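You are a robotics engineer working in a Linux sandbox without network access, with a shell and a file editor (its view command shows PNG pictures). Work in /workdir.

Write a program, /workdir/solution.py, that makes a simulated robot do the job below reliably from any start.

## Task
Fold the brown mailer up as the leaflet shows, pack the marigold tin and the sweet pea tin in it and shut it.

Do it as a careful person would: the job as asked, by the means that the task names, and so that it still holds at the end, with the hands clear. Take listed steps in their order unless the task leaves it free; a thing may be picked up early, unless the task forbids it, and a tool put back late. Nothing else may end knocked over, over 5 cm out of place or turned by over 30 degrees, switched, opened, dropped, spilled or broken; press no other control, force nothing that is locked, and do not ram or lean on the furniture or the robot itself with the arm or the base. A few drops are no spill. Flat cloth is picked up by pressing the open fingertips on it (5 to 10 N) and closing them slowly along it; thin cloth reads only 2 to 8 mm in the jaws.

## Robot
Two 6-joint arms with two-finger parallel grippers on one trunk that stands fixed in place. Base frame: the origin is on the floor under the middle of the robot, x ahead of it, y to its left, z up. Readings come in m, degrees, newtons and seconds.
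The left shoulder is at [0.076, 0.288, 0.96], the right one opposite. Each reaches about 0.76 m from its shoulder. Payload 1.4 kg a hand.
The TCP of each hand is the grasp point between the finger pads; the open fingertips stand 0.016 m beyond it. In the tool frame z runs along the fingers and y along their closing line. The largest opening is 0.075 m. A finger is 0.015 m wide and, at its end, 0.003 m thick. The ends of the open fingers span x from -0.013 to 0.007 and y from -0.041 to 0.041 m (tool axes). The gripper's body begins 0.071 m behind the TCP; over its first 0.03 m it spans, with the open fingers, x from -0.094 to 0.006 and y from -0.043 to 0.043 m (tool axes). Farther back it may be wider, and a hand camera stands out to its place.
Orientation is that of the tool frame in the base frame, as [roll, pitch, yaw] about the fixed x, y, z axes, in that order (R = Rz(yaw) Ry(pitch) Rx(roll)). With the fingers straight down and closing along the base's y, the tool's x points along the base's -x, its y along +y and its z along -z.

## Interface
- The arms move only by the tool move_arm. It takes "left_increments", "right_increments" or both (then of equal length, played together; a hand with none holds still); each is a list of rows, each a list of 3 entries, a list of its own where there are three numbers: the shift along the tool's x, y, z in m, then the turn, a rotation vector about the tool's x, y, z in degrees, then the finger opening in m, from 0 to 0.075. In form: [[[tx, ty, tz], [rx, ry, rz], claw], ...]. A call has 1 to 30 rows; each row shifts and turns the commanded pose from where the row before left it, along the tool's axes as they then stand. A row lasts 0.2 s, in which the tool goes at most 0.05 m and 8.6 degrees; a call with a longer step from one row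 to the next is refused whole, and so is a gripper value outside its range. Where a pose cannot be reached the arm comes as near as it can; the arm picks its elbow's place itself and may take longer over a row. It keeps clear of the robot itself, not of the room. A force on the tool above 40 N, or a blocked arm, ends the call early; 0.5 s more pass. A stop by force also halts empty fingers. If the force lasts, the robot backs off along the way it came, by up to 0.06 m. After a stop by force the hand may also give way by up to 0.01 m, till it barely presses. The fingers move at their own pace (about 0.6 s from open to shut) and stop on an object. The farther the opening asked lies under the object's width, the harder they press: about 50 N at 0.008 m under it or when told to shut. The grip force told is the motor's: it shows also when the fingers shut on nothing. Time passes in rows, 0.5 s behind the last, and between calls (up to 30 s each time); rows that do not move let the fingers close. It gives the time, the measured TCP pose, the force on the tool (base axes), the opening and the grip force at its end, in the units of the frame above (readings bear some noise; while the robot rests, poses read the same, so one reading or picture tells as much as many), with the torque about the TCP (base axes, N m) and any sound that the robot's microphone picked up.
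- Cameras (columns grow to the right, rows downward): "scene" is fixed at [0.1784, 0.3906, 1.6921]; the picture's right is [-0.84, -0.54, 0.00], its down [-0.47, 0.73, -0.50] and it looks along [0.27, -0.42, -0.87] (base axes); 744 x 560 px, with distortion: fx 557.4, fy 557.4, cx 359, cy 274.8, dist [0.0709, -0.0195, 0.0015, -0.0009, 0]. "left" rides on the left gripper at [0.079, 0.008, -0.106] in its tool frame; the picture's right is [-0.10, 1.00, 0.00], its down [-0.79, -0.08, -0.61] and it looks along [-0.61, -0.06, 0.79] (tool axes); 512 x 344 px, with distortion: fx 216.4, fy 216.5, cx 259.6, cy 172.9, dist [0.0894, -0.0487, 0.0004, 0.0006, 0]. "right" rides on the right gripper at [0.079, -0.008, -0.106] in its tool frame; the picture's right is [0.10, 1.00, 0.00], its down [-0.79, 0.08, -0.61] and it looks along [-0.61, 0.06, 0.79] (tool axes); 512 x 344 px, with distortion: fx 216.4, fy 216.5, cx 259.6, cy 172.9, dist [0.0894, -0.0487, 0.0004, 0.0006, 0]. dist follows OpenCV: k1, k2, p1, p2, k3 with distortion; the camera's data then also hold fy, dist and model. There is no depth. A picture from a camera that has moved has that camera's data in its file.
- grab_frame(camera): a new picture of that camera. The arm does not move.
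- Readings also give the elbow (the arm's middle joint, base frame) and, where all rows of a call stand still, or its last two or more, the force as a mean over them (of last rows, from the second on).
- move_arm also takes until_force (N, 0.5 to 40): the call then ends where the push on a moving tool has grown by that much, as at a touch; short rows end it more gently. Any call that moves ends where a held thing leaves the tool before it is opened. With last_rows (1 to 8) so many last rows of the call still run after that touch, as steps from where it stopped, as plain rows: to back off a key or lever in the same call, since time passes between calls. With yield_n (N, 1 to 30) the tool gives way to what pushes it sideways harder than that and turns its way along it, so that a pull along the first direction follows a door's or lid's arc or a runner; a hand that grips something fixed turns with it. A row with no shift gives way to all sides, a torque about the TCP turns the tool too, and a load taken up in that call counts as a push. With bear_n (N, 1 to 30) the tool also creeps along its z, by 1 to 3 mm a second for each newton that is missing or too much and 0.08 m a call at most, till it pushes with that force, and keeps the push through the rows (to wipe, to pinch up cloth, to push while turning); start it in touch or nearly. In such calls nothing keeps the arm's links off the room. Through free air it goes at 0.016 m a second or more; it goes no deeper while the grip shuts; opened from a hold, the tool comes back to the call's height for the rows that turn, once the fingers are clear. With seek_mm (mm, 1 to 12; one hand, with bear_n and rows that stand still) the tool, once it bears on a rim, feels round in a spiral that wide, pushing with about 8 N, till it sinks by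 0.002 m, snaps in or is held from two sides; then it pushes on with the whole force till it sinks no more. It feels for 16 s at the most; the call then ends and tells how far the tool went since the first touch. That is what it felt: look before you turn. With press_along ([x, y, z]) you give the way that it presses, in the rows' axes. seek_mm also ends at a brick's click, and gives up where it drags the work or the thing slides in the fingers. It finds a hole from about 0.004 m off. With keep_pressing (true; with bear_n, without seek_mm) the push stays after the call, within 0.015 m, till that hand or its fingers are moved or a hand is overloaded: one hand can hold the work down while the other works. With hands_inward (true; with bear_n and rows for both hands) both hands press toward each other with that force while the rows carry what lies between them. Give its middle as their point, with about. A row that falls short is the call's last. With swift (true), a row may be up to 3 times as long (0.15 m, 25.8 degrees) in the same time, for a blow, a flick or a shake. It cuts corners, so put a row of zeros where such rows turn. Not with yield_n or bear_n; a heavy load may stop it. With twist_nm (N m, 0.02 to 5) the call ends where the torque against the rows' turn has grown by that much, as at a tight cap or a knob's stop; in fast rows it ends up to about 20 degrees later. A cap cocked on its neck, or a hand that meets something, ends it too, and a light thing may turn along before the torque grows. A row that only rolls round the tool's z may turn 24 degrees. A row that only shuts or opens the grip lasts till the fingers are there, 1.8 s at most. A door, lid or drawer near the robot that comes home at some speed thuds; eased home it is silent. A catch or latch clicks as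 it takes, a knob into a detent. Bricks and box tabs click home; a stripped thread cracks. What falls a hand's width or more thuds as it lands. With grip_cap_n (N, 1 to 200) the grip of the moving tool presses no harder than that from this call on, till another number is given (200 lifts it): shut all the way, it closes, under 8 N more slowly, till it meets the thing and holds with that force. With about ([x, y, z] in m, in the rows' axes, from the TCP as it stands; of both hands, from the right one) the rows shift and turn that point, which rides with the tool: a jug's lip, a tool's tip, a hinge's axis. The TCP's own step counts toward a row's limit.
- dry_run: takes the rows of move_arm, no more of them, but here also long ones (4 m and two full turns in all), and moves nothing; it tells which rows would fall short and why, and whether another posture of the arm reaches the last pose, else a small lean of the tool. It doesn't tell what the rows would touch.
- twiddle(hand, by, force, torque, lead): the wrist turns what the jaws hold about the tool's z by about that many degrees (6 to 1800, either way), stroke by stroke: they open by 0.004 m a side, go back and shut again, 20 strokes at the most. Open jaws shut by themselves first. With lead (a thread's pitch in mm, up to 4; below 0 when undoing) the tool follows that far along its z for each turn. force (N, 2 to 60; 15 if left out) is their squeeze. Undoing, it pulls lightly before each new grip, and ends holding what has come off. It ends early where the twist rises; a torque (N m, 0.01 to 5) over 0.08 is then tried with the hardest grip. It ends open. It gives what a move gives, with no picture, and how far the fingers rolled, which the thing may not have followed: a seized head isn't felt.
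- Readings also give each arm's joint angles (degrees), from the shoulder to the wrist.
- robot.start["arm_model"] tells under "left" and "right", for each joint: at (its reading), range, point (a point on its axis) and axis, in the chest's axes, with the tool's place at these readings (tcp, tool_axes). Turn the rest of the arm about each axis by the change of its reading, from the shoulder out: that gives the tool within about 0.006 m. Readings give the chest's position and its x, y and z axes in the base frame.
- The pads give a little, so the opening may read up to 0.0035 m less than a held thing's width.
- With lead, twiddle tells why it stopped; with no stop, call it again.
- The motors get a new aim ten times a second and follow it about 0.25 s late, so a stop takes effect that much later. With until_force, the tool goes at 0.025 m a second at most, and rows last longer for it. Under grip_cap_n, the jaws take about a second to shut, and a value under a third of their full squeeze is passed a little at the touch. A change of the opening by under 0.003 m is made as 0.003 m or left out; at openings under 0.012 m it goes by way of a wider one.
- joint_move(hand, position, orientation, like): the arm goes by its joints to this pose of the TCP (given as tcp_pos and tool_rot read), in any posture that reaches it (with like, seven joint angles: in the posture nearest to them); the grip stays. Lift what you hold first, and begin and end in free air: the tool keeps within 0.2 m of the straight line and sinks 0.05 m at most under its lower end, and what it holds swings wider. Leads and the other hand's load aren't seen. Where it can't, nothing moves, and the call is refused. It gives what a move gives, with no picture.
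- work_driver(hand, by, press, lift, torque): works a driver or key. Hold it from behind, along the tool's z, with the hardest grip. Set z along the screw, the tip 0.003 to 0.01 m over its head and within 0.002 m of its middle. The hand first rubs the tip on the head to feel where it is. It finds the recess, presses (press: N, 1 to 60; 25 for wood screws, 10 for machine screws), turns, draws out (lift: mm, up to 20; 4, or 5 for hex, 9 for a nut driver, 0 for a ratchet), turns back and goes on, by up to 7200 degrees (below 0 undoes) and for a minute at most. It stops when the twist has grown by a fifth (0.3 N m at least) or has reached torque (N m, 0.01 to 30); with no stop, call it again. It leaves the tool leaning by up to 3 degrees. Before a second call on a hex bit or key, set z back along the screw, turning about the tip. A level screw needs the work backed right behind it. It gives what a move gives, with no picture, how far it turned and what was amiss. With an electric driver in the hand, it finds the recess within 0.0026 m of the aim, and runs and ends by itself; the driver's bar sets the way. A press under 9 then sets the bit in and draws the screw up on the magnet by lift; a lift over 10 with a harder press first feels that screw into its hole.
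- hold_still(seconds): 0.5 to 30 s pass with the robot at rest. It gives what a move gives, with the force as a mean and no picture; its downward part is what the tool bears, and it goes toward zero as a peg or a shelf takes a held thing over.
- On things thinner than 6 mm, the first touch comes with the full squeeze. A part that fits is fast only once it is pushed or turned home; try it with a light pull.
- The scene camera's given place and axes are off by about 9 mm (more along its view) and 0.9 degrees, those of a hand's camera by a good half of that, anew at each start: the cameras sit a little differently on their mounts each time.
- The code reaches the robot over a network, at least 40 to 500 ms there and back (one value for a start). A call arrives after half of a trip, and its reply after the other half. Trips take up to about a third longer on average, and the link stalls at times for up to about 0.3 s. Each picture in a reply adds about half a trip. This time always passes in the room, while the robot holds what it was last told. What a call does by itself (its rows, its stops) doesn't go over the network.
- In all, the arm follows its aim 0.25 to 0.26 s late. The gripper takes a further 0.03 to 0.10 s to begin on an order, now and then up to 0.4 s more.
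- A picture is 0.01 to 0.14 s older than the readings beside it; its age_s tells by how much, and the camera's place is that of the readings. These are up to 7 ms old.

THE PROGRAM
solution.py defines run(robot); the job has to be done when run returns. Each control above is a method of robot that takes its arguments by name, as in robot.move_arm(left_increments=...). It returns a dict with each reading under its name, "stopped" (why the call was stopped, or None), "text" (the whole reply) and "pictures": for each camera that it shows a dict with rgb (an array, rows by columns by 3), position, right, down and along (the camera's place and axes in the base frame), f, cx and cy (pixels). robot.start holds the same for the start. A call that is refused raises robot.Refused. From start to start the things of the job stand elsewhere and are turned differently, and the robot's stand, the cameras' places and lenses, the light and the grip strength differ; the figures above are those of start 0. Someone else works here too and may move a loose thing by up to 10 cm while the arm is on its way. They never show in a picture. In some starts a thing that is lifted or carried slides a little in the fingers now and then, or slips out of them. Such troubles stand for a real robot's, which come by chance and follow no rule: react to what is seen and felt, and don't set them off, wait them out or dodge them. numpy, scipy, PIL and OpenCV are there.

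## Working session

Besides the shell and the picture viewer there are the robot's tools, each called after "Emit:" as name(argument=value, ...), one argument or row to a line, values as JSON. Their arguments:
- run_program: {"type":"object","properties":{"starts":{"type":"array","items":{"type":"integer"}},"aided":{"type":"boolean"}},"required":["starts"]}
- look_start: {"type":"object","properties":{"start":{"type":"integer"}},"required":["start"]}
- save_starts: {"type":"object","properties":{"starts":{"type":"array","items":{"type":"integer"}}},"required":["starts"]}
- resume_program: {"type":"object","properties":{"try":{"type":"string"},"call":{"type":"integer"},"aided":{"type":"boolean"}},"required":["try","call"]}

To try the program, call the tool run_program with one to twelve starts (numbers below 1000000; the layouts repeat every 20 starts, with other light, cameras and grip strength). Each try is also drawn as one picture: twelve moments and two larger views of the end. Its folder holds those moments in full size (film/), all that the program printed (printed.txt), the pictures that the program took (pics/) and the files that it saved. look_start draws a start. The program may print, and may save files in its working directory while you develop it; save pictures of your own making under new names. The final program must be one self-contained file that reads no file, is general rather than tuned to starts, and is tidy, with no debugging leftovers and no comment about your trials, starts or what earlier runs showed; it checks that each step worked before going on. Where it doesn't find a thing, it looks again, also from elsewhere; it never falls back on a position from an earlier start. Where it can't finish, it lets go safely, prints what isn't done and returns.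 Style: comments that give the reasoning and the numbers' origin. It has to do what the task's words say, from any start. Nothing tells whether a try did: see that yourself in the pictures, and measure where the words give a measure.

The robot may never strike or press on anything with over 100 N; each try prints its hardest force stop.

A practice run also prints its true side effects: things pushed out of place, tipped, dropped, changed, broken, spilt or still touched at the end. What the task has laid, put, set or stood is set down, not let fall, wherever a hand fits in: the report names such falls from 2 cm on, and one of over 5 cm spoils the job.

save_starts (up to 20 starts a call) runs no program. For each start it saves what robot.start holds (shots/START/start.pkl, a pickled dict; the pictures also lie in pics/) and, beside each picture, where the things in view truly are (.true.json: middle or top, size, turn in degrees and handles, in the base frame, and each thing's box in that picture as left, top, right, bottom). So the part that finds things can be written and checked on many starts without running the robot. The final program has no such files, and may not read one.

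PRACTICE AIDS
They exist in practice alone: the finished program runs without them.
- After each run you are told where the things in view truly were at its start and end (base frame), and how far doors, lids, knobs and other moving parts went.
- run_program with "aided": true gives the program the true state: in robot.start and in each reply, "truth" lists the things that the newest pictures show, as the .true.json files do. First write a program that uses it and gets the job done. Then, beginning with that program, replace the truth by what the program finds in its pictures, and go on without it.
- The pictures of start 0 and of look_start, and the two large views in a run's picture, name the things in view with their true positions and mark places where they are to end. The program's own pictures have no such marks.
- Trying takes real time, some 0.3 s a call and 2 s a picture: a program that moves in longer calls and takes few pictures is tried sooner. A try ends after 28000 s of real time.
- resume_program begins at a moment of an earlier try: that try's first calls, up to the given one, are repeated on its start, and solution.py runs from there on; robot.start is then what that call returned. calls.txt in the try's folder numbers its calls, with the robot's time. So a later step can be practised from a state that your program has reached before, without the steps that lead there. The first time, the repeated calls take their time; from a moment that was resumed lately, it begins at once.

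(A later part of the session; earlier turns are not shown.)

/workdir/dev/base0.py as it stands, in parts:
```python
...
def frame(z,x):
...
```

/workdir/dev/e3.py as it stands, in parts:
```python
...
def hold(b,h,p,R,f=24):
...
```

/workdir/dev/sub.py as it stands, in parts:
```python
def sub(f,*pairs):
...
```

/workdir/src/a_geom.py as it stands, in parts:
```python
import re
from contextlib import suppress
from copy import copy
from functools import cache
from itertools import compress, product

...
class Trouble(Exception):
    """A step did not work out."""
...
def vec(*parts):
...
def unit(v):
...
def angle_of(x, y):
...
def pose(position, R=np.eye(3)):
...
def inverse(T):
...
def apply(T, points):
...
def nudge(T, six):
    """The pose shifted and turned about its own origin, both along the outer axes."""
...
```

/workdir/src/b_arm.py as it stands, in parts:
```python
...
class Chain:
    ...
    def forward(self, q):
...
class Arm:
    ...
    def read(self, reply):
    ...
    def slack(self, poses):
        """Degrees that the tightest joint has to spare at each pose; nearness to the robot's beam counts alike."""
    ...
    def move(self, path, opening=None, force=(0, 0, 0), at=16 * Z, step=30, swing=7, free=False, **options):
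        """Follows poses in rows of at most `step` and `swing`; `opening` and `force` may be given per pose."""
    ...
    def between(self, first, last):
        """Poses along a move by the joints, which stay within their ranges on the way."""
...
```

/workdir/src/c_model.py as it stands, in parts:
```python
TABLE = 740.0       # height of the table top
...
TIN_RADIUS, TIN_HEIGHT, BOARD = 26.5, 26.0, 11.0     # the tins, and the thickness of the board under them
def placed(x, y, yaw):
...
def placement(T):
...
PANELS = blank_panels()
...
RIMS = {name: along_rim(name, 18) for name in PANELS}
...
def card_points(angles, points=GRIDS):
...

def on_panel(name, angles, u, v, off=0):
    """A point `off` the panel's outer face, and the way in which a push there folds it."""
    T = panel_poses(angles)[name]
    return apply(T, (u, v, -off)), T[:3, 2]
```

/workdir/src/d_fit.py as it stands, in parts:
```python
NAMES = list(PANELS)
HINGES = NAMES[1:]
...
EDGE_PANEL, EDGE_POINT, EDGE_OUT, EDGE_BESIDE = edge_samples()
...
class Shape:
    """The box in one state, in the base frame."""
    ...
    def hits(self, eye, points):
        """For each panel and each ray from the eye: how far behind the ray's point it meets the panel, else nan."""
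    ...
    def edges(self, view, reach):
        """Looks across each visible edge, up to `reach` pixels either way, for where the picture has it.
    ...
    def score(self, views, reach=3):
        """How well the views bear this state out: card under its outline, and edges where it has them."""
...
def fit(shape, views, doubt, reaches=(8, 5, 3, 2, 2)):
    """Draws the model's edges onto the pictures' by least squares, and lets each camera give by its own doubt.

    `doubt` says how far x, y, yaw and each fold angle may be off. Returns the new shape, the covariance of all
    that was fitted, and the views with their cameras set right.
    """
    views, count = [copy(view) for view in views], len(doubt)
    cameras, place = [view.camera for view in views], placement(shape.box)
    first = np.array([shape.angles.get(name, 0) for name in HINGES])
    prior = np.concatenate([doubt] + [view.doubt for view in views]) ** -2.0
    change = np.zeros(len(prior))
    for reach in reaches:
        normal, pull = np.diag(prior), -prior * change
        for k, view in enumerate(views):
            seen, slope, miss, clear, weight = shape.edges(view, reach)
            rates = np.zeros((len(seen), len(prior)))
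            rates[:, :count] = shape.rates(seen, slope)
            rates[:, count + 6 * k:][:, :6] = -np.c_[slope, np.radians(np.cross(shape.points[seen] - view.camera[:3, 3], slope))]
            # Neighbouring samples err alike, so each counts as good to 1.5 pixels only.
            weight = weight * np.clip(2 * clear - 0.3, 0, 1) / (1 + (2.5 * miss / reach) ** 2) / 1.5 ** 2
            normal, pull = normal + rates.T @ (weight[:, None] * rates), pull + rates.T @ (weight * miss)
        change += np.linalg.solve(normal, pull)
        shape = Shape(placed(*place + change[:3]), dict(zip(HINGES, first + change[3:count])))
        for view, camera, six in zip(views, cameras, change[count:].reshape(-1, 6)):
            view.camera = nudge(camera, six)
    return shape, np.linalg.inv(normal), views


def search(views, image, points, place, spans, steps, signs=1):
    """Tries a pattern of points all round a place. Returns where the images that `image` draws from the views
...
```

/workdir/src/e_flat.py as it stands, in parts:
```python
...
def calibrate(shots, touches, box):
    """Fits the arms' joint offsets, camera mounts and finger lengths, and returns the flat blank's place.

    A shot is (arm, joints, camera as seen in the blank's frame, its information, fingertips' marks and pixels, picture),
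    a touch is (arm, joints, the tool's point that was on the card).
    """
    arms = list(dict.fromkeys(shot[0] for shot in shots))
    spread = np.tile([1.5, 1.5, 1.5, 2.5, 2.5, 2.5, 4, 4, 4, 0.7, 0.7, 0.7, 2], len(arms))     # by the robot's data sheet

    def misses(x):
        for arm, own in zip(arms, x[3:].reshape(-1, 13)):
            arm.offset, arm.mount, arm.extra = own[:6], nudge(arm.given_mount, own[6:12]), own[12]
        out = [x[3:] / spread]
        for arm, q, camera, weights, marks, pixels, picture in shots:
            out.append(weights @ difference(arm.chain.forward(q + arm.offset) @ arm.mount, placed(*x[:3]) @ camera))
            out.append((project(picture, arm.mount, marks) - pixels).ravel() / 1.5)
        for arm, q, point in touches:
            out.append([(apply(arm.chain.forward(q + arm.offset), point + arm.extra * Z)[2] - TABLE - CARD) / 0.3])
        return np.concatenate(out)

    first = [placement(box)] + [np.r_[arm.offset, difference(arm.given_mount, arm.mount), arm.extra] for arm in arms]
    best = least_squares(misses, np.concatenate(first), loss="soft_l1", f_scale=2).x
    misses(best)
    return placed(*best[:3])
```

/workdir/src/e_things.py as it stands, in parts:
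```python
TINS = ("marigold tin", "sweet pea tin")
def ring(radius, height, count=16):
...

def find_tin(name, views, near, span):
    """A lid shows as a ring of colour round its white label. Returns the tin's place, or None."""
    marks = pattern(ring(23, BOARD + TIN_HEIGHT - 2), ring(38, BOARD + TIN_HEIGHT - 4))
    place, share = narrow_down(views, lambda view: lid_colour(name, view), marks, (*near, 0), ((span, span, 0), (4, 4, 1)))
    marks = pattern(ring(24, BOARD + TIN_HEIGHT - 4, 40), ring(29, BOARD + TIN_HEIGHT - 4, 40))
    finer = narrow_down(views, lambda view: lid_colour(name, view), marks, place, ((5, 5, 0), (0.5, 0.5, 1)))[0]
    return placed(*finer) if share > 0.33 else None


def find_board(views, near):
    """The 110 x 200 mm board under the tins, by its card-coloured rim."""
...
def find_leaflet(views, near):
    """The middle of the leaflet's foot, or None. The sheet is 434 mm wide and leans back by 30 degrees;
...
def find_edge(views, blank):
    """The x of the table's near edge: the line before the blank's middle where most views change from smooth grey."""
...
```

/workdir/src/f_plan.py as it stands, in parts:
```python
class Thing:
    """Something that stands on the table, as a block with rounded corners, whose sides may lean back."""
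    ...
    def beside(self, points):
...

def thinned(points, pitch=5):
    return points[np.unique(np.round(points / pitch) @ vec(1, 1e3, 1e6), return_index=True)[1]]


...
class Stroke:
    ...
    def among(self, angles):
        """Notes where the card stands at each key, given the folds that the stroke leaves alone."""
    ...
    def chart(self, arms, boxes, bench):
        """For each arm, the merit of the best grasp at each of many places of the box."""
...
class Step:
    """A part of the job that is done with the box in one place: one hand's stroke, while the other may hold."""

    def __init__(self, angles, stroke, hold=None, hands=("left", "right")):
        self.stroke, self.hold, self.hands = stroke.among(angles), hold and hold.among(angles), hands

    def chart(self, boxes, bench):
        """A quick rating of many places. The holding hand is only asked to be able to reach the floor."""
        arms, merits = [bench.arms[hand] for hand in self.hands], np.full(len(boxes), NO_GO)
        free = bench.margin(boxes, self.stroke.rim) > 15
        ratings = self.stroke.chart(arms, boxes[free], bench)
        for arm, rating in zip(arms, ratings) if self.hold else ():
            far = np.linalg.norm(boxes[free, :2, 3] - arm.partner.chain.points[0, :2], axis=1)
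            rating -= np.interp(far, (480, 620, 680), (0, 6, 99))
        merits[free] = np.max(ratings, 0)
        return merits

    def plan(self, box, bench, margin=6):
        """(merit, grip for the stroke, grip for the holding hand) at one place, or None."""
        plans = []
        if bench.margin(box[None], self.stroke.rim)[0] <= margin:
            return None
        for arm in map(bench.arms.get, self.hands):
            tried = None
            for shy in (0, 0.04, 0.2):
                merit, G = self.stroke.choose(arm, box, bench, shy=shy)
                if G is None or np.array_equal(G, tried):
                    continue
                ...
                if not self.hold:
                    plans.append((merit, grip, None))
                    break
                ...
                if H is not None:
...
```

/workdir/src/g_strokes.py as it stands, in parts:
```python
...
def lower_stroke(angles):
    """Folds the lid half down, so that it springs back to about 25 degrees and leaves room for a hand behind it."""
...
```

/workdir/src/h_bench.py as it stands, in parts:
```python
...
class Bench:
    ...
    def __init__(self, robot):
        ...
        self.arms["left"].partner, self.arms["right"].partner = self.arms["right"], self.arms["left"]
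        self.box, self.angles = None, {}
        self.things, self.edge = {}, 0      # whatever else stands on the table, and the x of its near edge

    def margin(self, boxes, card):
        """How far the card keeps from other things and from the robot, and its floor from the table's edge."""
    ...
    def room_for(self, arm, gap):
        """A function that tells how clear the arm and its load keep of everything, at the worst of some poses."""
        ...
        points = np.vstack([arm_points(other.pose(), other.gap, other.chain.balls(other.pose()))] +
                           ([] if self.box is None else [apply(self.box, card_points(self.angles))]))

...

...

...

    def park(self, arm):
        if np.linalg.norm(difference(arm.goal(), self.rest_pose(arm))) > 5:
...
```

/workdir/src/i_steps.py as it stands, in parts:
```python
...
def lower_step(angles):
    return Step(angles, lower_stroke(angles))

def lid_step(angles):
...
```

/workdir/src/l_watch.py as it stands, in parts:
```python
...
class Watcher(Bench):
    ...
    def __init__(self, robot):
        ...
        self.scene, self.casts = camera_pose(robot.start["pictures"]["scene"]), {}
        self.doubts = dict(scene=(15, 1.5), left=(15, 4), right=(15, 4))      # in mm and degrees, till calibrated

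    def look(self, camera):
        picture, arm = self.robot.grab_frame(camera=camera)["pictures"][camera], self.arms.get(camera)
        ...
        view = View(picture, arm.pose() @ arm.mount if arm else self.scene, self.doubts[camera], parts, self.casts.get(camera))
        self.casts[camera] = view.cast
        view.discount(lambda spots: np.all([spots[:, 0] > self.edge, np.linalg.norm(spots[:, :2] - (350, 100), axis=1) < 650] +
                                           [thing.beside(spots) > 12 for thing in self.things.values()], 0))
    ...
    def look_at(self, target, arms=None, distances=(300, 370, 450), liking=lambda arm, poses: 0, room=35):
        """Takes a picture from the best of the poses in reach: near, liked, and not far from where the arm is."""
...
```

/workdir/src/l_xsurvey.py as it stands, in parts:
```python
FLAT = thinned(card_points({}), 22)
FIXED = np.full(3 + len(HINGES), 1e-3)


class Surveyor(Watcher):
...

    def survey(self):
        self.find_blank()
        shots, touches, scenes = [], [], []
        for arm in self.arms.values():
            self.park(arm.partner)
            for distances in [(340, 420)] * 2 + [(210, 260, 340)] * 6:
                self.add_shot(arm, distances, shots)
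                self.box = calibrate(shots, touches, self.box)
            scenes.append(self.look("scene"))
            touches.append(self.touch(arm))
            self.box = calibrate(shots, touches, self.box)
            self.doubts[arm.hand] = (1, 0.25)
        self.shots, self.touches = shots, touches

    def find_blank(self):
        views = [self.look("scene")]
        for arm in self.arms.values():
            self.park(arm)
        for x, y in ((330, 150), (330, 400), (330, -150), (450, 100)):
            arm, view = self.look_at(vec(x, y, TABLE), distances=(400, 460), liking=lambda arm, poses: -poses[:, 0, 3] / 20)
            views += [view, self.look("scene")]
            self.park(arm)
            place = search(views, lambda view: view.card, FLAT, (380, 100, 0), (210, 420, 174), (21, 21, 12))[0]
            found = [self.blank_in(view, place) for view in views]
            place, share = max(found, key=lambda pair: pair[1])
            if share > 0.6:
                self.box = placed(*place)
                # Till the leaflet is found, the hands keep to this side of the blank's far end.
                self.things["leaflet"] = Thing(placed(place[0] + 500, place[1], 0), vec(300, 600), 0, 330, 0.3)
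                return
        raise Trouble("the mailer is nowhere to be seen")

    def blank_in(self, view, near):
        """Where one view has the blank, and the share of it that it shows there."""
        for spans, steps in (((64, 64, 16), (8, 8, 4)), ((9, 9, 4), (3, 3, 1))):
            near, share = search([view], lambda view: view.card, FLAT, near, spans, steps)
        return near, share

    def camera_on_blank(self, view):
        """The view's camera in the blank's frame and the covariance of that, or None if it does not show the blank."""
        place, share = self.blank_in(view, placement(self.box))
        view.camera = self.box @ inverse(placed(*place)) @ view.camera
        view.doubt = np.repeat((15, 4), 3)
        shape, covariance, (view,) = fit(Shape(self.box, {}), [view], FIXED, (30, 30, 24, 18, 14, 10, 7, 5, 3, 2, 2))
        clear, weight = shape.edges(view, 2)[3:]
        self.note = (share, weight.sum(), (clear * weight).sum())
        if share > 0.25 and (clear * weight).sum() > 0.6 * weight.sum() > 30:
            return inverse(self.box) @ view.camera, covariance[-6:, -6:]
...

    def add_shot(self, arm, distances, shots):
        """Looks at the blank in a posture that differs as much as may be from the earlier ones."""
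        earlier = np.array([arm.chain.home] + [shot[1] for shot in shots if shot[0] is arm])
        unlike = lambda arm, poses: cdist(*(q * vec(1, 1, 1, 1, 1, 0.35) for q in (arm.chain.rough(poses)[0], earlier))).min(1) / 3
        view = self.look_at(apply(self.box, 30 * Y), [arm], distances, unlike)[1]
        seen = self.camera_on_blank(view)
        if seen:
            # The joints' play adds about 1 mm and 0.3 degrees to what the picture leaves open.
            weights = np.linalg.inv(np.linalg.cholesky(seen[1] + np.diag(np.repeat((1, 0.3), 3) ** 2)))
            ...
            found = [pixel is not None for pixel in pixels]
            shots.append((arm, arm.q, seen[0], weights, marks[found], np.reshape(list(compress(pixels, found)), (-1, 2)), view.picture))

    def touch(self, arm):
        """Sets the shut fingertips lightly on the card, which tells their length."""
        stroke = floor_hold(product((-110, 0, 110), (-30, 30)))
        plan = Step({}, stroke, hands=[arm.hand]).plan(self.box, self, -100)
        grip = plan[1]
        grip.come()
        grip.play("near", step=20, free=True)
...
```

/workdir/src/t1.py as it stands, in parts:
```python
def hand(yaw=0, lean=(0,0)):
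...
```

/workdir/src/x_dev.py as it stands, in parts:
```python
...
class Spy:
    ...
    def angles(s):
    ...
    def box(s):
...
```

View /tmp/a.png

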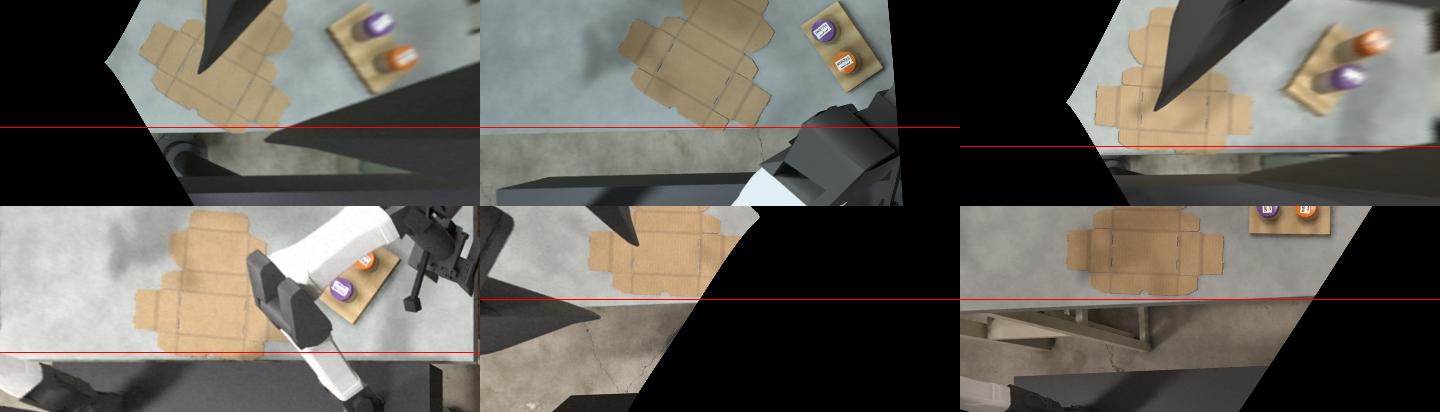

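```bash
cd /workdir/src; grep -n -A22 "def prise" z2.py ../old/src_before_vision/z1.py | cut -c1-260 | head -40; sed -i '/global NOTE/d' e_things.py
```

```text
z2.py:1:def prise_var(name, edge, out, length, plan, F=14, b0=.7, Fin=0, Fr=.7):
z2.py-2-    press=F*-Z; bias=tilted(out,b0)
z2.py-3-    def key(gap, reach, swing, height=CARD, **more):
z2.py-4-        pivot = edge + (reach - gap - FINGER) * out + height * Z
z2.py-5-        return Key(pivot + swing @ out * (gap / 2 + FINGER), swing, gap, **more)
z2.py-6-    shut=length+plan[0][1]; wide=length+16; push=Fr*press-Fin*out
z2.py-7-    rolls=[key(length+g,0,tilted(out,-a),force=push,angles={name:a}) for a,g in plan[1:]]
z2.py-8-    n=int((wide-shut)/3.2)
z2.py-9-    top=plan[-1][0]
z2.py-10-    return Stroke(leanings(out, range(-30, 31, 6), 0.3), above=[key(wide, 6, bias, 45, touching=False)], near=[key(wide, 6, bias, 10)], land=[key(wide, 6, bias, force=press)],
z2.py-11-        start=[key(gap, max(0, 6 - wide + gap), bias, force=press) for gap in np.linspace(wide, shut, n+1)[1:]]+[k for k in rolls if k.angles[name]<=16], lift=[k for k in rolls if k.angles[name]>16],
z2.py-12-        free=[key(wide, 18, tilted(out, -top), force=0.3 * press, angles={name: 12})], away=[key(wide, 18, tilted(out, -t), h, angles={name: 12}) for t, h in ((top, 12), (15, 50))])
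z2.py-13-def trial(B,name,edge,out,L,plan,**kw):
z2.py-14-    try: g=B.alone(prise_var(name,vec(*edge,0),out,L,plan,**kw))
z2.py-15-    except Trouble: print(name,'unreachable'); return
z2.py-16-    g.come(); a=g.arm
z2.py-17-    if not mock():
z2.py-18-        pic=snap(W.R,a.hand); C,n,e=fit_flat(pic,inverse(B.box)@a.pose()@a.mount,(20,12,6,3,3)); B.box=placed(*placement(a.pose()@a.mount@inverse(C)))
z2.py-19-    g.play('near',step=20,free=True); a.settle(); g.play('land',step=3); M0=W.R.box(); o=[]
z2.py-20-    def note(r): o.append('(lag%.0f g%.1f/%.0f %.0f box%.0f)'%(g.lag(r)@out,a.gap-L,a.grip,W.R.truth[TN[name]]['now'],(inverse(M0)@W.R.box())[:3,3]@out))
z2.py-21-    note('land')
z2.py-22-    for r in('start','lift'): g.play(r,step=5,swing=2.5); note(r)
z2.py-23-    g.play('free'); g.play('away',step=8); B.angles[name]=12
```

```bash
cd /workdir/src; sed -n 24,71p z2.py | cut -c1-300 | grep -n -B3 -A14 "bias+=" | tail -26
```

```text
(no output)
```

```bash
cd /workdir; grep -n "grip-5\|grip - 5" -r src old/src_before_vision runs/04*/*.py 2>/dev/null | cut -c1-120 | head -5; f=$(grep -l "grip-5" -r src old/src_before_vision | head -1); grep -B7 -A9 "grip-5" $f | tail -18 | cut -c1-260
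```

```text
runs/046_start17/solution.py:957:        if k: bias+=np.clip(.2*(a.grip-5),-.6,.6)
runs/047_start17/solution.py:975:        if k: bias+=np.clip(.2*(a.grip-5),-.6,.6)
runs/048_start17/solution.py:976:        if k: bias+=np.clip(.2*(a.grip-5),-.6,.6)
runs/049_start17/solution.py:976:        if k: bias+=np.clip(.2*(a.grip-5),-.6,.6)
```

```bash
cd /workdir; sed -n 966,986p runs/049_start17/solution.py | cut -c1-260
```

```text
def prise(B,name,*args):
    for k in range(4):
        prise1(B,name,*args)
        if mock() or W.R.truth[TN[name]]['now']>8: return
def prise1(B,name,edge,out,L,hands=('left','right')):
    g=B.alone(prise_stroke(name,vec(*edge,0),out,L),hands); g.come(); a=g.arm; o=[]
    look(B,a,False); g.play('near',step=20,free=True); a.settle(); g.play('land',step=3)
    bias=0
    for k,key in enumerate(g.stroke.runs['shut']):
        key.frame=key.frame@pose(0*Z,tilted(out,bias)); g.play([key],step=3); o.append('%.0f'%a.grip)
        if k: bias+=np.clip(.2*(a.grip-5),-.6,.6)
    o.append('b%.1f'%(3+bias))
    try:
        for run in('start','lift'): g.play(run,a.opening,swing=4); o.append('[%.1f/%.1f %.0f]'%(a.gap-L,a.grip,W.R.truth[TN[name]]['now']))
        g.play('free')
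    except Trouble as e: o.append('STOP'); a.move(raised(a.goal(),10),L+19,step=4)
    g.play('away',step=8); B.angles[name]=14
    print(short(name),a.hand[0],'%.0f'%np.degrees(np.arcsin(abs(g.G[:3,2]@np.cross(out,Z)))),*o,'rest %.0f'%W.R.truth[TN[name]]['now'])
def carry(B,goal,hands=('left','right')):
    way=[inverse(B.box)@placed(*p) for p in np.linspace(placement(B.box),goal,16)[1:]]
    g=B.alone(carry_stroke('front',vec(25,-55,25),FRONT,way),hands); say(g,'carry'); g.come(); g.play('near',step=12,free=True)
```

```bash
cd /workdir/src; cp -r ../src ../old/src_before_top; rm -f z2.py t1.py t2.py t3.py t4.py t5.py
cat > e_state.py <<'E'
def swung(shape, views, name, changes):
    """Tries one fold at other angles; the outer panels swing along, or keep their heading."""
    children = [child for child in shape.angles if PANELS[child][0] == name and np.array_equal(PANELS[child][2], PANELS[name][2])]
    tried = [(change, {name: shape.angles[name] + change, **{child: shape.angles[child] - change for child in kept}})
             for change in changes for kept in ([[], children] if children and change else [[]])]
    shapes = [(change, Shape(shape.box, {**shape.angles, **folds})) for change, folds in tried]
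    return max(shapes, key=lambda pair: pair[1].score(views) - 0.15 * abs(pair[0]))[1]


def estimate(shape, views, worked, locked, span):
    """The state near this one that the views bear out best, with the views set right.
    The box may have slid by `span`, and the `worked` folds may be far off."""
    points, place = thinned(card_points(shape.angles, RIMS), 20), placement(shape.box)
    while span > 8:
        place = search(views, lambda view: view.evidence, points, place, (span, span, span / 3), (span / 8, span / 8, span / 12))[0]
        span /= 5
    shape = max(shape, Shape(placed(*place), shape.angles), key=lambda shape: shape.score(views))
    doubt = [8, 8, 3] + [1e-3 if name in locked or name not in shape.angles else 10 if name in worked else 4 for name in HINGES]
    for changes in ((-45, -32, -21, -11, 0, 11, 21, 32, 45), (-12, -6, 0, 6, 12)):
        for name in HINGES:
            if name in worked and name not in locked:
                shape = swung(shape, views, name, changes)
        shape, _, fitted = fit(shape, views, doubt, (10, 7, 5, 3, 2, 2))
    return shape, fitted


def agreement(shape, views):
    """The share of the edges that the views have where this state puts them, and how many could be judged."""
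    clear, weight = np.hstack([shape.edges(view, 2)[3:] for view in views])
    return clear @ weight / (weight.sum() + 1), weight.sum()


E
python3 - <<'E'
exec(open('/workdir/dev/sub.py').read())
sub('d_fit.py',("dict(zip(HINGES, first + change[3:count])))","{name: angle for name, angle in zip(HINGES, first + change[3:count])\n                                                      if name in shape.angles})"))
sub('a_geom.py',("from contextlib","from collections import Counter, namedtuple\nfrom contextlib"),("import cache\n","import cache, partial\n"))
sub('h_bench.py',("        self.box, self.angles = None, {}\n","        self.box, self.angles = None, {}\n        self.guesses = []       # what else the folds may be, after a step and before it has been looked at\n"),
("""                           ([] if self.box is None else [apply(self.box, card_points(self.angles))]))""",
"""                           [apply(self.box, card_points({**self.angles, **guess}))
                            for guess in [{}, *self.guesses] if self.box is not None])"""),
("""    def park(self, arm):""",'''    def withdraw(self, arm):
        """Backs a hand out of whatever it was doing, along its fingers or else upward."""
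        T, room = arm.pose(), self.room_for(arm, arm.gap)
        if room(T[None]) > 12 and not arm.push.any():
            return
        with suppress(Trouble):
            arm.move(T, min(arm.gap + 12 * (arm.gap > 0.8), 75), grip_cap_n=200)
        ways = [nudge(T, np.r_[75 * unit(way), 0, 0, 0]) for way in (-T[:3, 2], Z - T[:3, 2], Z, Z + X - T[:3, 2])]
        for away in sorted(ways, key=lambda away: arm.slack(away[None])[0] < 0):
            with suppress(Trouble):
                return arm.move(away, step=8)

    def park(self, arm):'''))
sub('f_plan.py',('''    """A part of the job that is done with the box in one place: one hand's stroke, while the other may hold."""

    def __init__(self, angles, stroke, hold=None, hands=("left", "right")):
        self.stroke, self.hold, self.hands = stroke.among(angles), hold and hold.among(angles), hands
''','''    """A part of the job that is done with the box in one place: one hand's stroke, while the other may hold.
    If the box cannot be moved afterwards, the place has to suit the step that comes `then` as well."""

    def __init__(self, angles, stroke, hold=None, hands=("left", "right"), then=None):
        self.stroke, self.hold, self.hands, self.then = stroke.among(angles), hold and hold.among(angles), hands, then
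'''),
("        return merits\n","        return np.minimum(merits, self.then.chart(boxes, bench)) if self.then else merits\n"),
("""        plans = []
        if bench.margin(box[None], self.stroke.rim)[0] <= margin:
""","""        plans, following = [], self.then.plan(box, bench) if self.then else (np.inf,)
        if not following or bench.margin(box[None], self.stroke.rim)[0] <= margin:
"""),
("plans.append((merit, grip, None))","plans.append((min(merit, following[0]), grip, None))"))
sub('i_steps.py',("lower_stroke(angles))","lower_stroke(angles), then=lid_step({**angles, \"lid\": 26}))"))
sub('e_flat.py',("and returns the flat blank's place.\n","and returns the flat blank's place\n    with how many mm each shot is left off.\n"),
("    return placed(*best[:3])\n","""    box = placed(*best[:3])
    return box, [np.linalg.norm(apply(arm.chain.forward(q + arm.offset) @ arm.mount @ inverse(camera), FLAT) - apply(box, FLAT), axis=1).mean()
                 for arm, q, camera, *_ in shots]
"""))
s=open('l_watch.py').read()
s=s.replace("""      # in mm and degrees, till calibrated
""","""      # in mm and degrees, till calibrated
        self.locked = {}        # the folds that the latched side walls hold
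""")
s=s.rstrip()+'''

    def look_round(self, shape, points, views):
        """One more view of these points of the box: from where they are least hidden, and well off the views so far."""
        target = (points.min(0) + points.max(0)) / 2

        def liking(arm, poses):
            eyes, which = np.unique(np.round((poses @ arm.mount)[:, :3, 3]), axis=0, return_inverse=True)
            shown = np.array([1 - (shape.hits(eye, points) < -1.2).any(0).mean() for eye in eyes])
            near = cdist(eyes - target, [view.camera[:3, 3] - target for view in views] + [Z], "cosine").min(1)
            return (25 * shown + np.minimum(np.degrees(np.arccos(1 - near)), 55) / 3)[which]

        return self.look_at(target, None, (260, 320, 400), liking)[1]

    def inspect(self):
        """Finds out how the box lies and is folded: as it was, or as one of the guesses has it, or in between."""
        worked = {name for guess in self.guesses for name in guess}
        self.angles = {**dict.fromkeys(worked, 0), **self.angles}
        states = [Shape(self.box, {**self.angles, **guess, **self.locked}) for guess in [*self.guesses, {}]]
        shown = [k for k, name in enumerate(NAMES) if name in worked or not worked]
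        points, views = states[0].points[np.isin(EDGE_PANEL[states[0].used], shown)], []
        for span in (24, 128, 128):
            for _ in range(2):
                views.append(self.look_round(states[0], points[::len(points) // 40 + 1], views))
                self.park(self.arms[views[-1].name])
            views.append(self.look("scene"))
            shape, fitted = max((estimate(state, views, worked, self.locked, span) for state in states),
                                key=lambda pair: pair[0].score(pair[1]))
            if agreement(shape, fitted)[0] > 0.55:
                self.box, self.angles, self.guesses = shape.box, shape.angles, []
                return
            worked, views = set(self.angles), views[-3:]
        raise Trouble("the pictures do not show how the box stands")

    def aim_at_box(self, arm):
        """A hand's own camera tells best where the box is for that hand."""
        doubt = [5, 5, 2] + [2 if name in self.angles and name not in self.locked else 1e-3 for name in HINGES]
        shape, _, views = fit(Shape(self.box, self.angles), [self.look(arm.hand)], doubt, (16, 12, 8, 5, 3, 2, 2))
        share, count = agreement(shape, views)
        if share > 0.5:
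            self.box = shape.box
        elif count > 40 and share < 0.35:
            raise Trouble("the box is not where it was")


'''
s=s.replace("        self.casts[camera] = view.cast\n","        self.casts[camera], view.name = view.cast, camera\n")
open('l_watch.py','w').write(s)

s=open('l_xsurvey.py').read()
i,j=s.index("    def survey(self):"),s.index("    def find_blank")
s=s[:i]+'''    def survey(self):
        for _ in range(3):
            self.find_blank()
            views = self.measure_arms()
            if views:
                return self.find_things(views)
        raise Trouble("the pictures of the flat mailer do not agree with each other")

    def measure_arms(self):
        """Calibrates both arms and the scene camera. Returns the views, or None if the blank was moved meanwhile."""
        shots, touches, views = [], [], []
        for arm in self.arms.values():
            self.park(arm.partner)
            postures = [arm.chain.home]
            for distances in [(340, 420)] * 2 + [(210, 260, 340)] * 6:
                views += self.add_shot(arm, distances, postures, shots)
                self.box, misses = calibrate(shots, touches, self.box)
            if sum(shot[0] is arm and miss < 6 for shot, miss in zip(shots, misses)) < 5 or sum(np.greater(misses, 6)) > 2:
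                return None
            shots = list(compress(shots, np.less(misses, 6)))
            touches.append(self.touch(arm))
            self.box = calibrate(shots, touches, self.box)[0]
        for arm in self.arms.values():
            self.park(arm)
            self.doubts[arm.hand] = (1, 0.25)
        for view in views:
            view.camera = self.box @ view.camera
        seen = self.camera_on_blank(self.look("scene"))
        if seen:
            self.scene, self.doubts["scene"] = self.box @ seen[0], (4, 0.4)
        return views

    def find_things(self, views):
        """The table's edge, the leaflet beyond the blank, and the tins on their board."""
        x, y, _ = placement(self.box)
        views.append(self.look("scene"))
        self.edge = find_edge(views, (x, y))
        leaflet = find_leaflet(views[-1:], (x + 300, y, 0))
        if leaflet is None:
            leaflet = find_leaflet([self.look_at(vec(x + 250, y, TABLE + 60), distances=(450, 520))[1]], (x + 300, y, 0))
        if leaflet is not None:
            self.things["leaflet"] = Thing(leaflet @ pose(200 * X), vec(200, 220), 4, 280, 0.5)
        for name in TINS:
            self.seek_tin(name, views[-1:])
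        a, b = (self.things[name].place[:2, 3] for name in TINS)
        view = self.look_at(vec(*(a + b) / 2, TABLE))[1]
        self.things["board"] = Thing(find_board([view], (*(a + b) / 2, angle_of(*b - a) + 90)), vec(55, 100), 0, BOARD)

    def note_tin(self, name, view, near, span):
        """Looks for a tin round a place; its foot is taken to be on the board unless it is seen off it."""
        foot, place = BOARD, find_tin(name, [view], near, span, BOARD)
        if place is not None and "board" in self.things and self.things["board"].beside(place[:3, 3]) > 0:
            foot, place = 0, find_tin(name, [view], place[:2, 3], 24, 0)
        if place is not None:
            self.things[name] = Thing(place, vec(0, 0), TIN_RADIUS, foot + TIN_HEIGHT)
        return place is not None

    def seek_tin(self, name, views):
        """Finds a tin roughly in these views or in new ones from all over the table, and then from close by."""
        far = (self.look_at(vec(max(x, self.edge + 150), y, TABLE), distances=(400, 460))[1]
               for x, y in product((350, 520), (-150, -350, 100, 350)))
        for view in chain(views, far):
            if self.note_tin(name, view, (self.edge + 250, 0), 480):
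                near = self.things[name].place[:3, 3]
                if self.note_tin(name, self.look_at(near + 30 * Z, distances=(230, 300, 400))[1], near[:2], 60):
                    return
        raise Trouble(f"the {name} is nowhere to be seen")

'''+s[j:]
s=s.replace("        view.doubt = np.repeat((15, 4), 3)\n","").replace("        self.note = (share, weight.sum(), (clear * weight).sum())\n","")
s=s.replace("        clear, weight = shape.edges(view, 2)[3:]\n        if share > 0.25 and (clear * weight).sum() > 0.6 * weight.sum() > 30:","        agreed, count = agreement(shape, [view])\n        if share > 0.25 and agreed > 0.6 and count > 50:")
s=s.replace("def add_shot(self, arm, distances, shots):","def add_shot(self, arm, distances, postures, shots):")
s=s.replace('''earlier ones."""
        earlier = np.array([arm.chain.home] + [shot[1] for shot in shots if shot[0] is arm])
''','''earlier ones.
        Returns the view, if it is any good, with its camera in the blank's frame."""
''').replace("[0], earlier)","[0], postures)")
s=s.replace("        seen = self.camera_on_blank(view)\n        if seen:\n            # The joints'","        postures.append(arm.q)\n        seen = self.camera_on_blank(view)\n        if seen:\n            # The joints'")
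s=s.replace("view.picture))\n\n    def touch","view.picture))\n            view.camera = seen[0]\n        return [view] if seen else []\n\n    def touch")
s=s.replace("        grip = plan[1]\n","        if not plan:\n            raise Trouble(f\"the {arm.hand} hand cannot reach the mailer\")\n        grip = plan[1]\n")
s=s.replace("FLAT = thinned(card_points({}), 22)\n","")
open('l_xsurvey.py','w').write(s)
sub('a_geom.py',("import compress","import chain, compress"))
s=open('f_plan.py').read(); t=s[s.index('def thinned'):s.index('NO_GO =')]; open('f_plan.py','w').write(s.replace(t,''))
sub('c_model.py',("def on_panel",t+"FLAT = thinned(card_points({}), 22)\n\n\ndef on_panel"))
sub('e_things.py',("def find_tin(name, views, near, span):","def find_tin(name, views, near, span, foot):"),
("ring(23, BOARD + TIN_HEIGHT - 2), ring(38, BOARD + TIN_HEIGHT - 4)","ring(23, foot + TIN_HEIGHT - 2), ring(38, foot + TIN_HEIGHT - 4)"),
("ring(24, BOARD + TIN_HEIGHT - 4, 40), ring(29, BOARD + TIN_HEIGHT - 4, 40)","ring(24, foot + TIN_HEIGHT - 4, 40), ring(29, foot + TIN_HEIGHT - 4, 40)"))
E
grep -n "chain" a_geom.py; grep -c "\bchain\b" b_arm.py
```

```text
6:from itertools import chain, compress, product
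17
```

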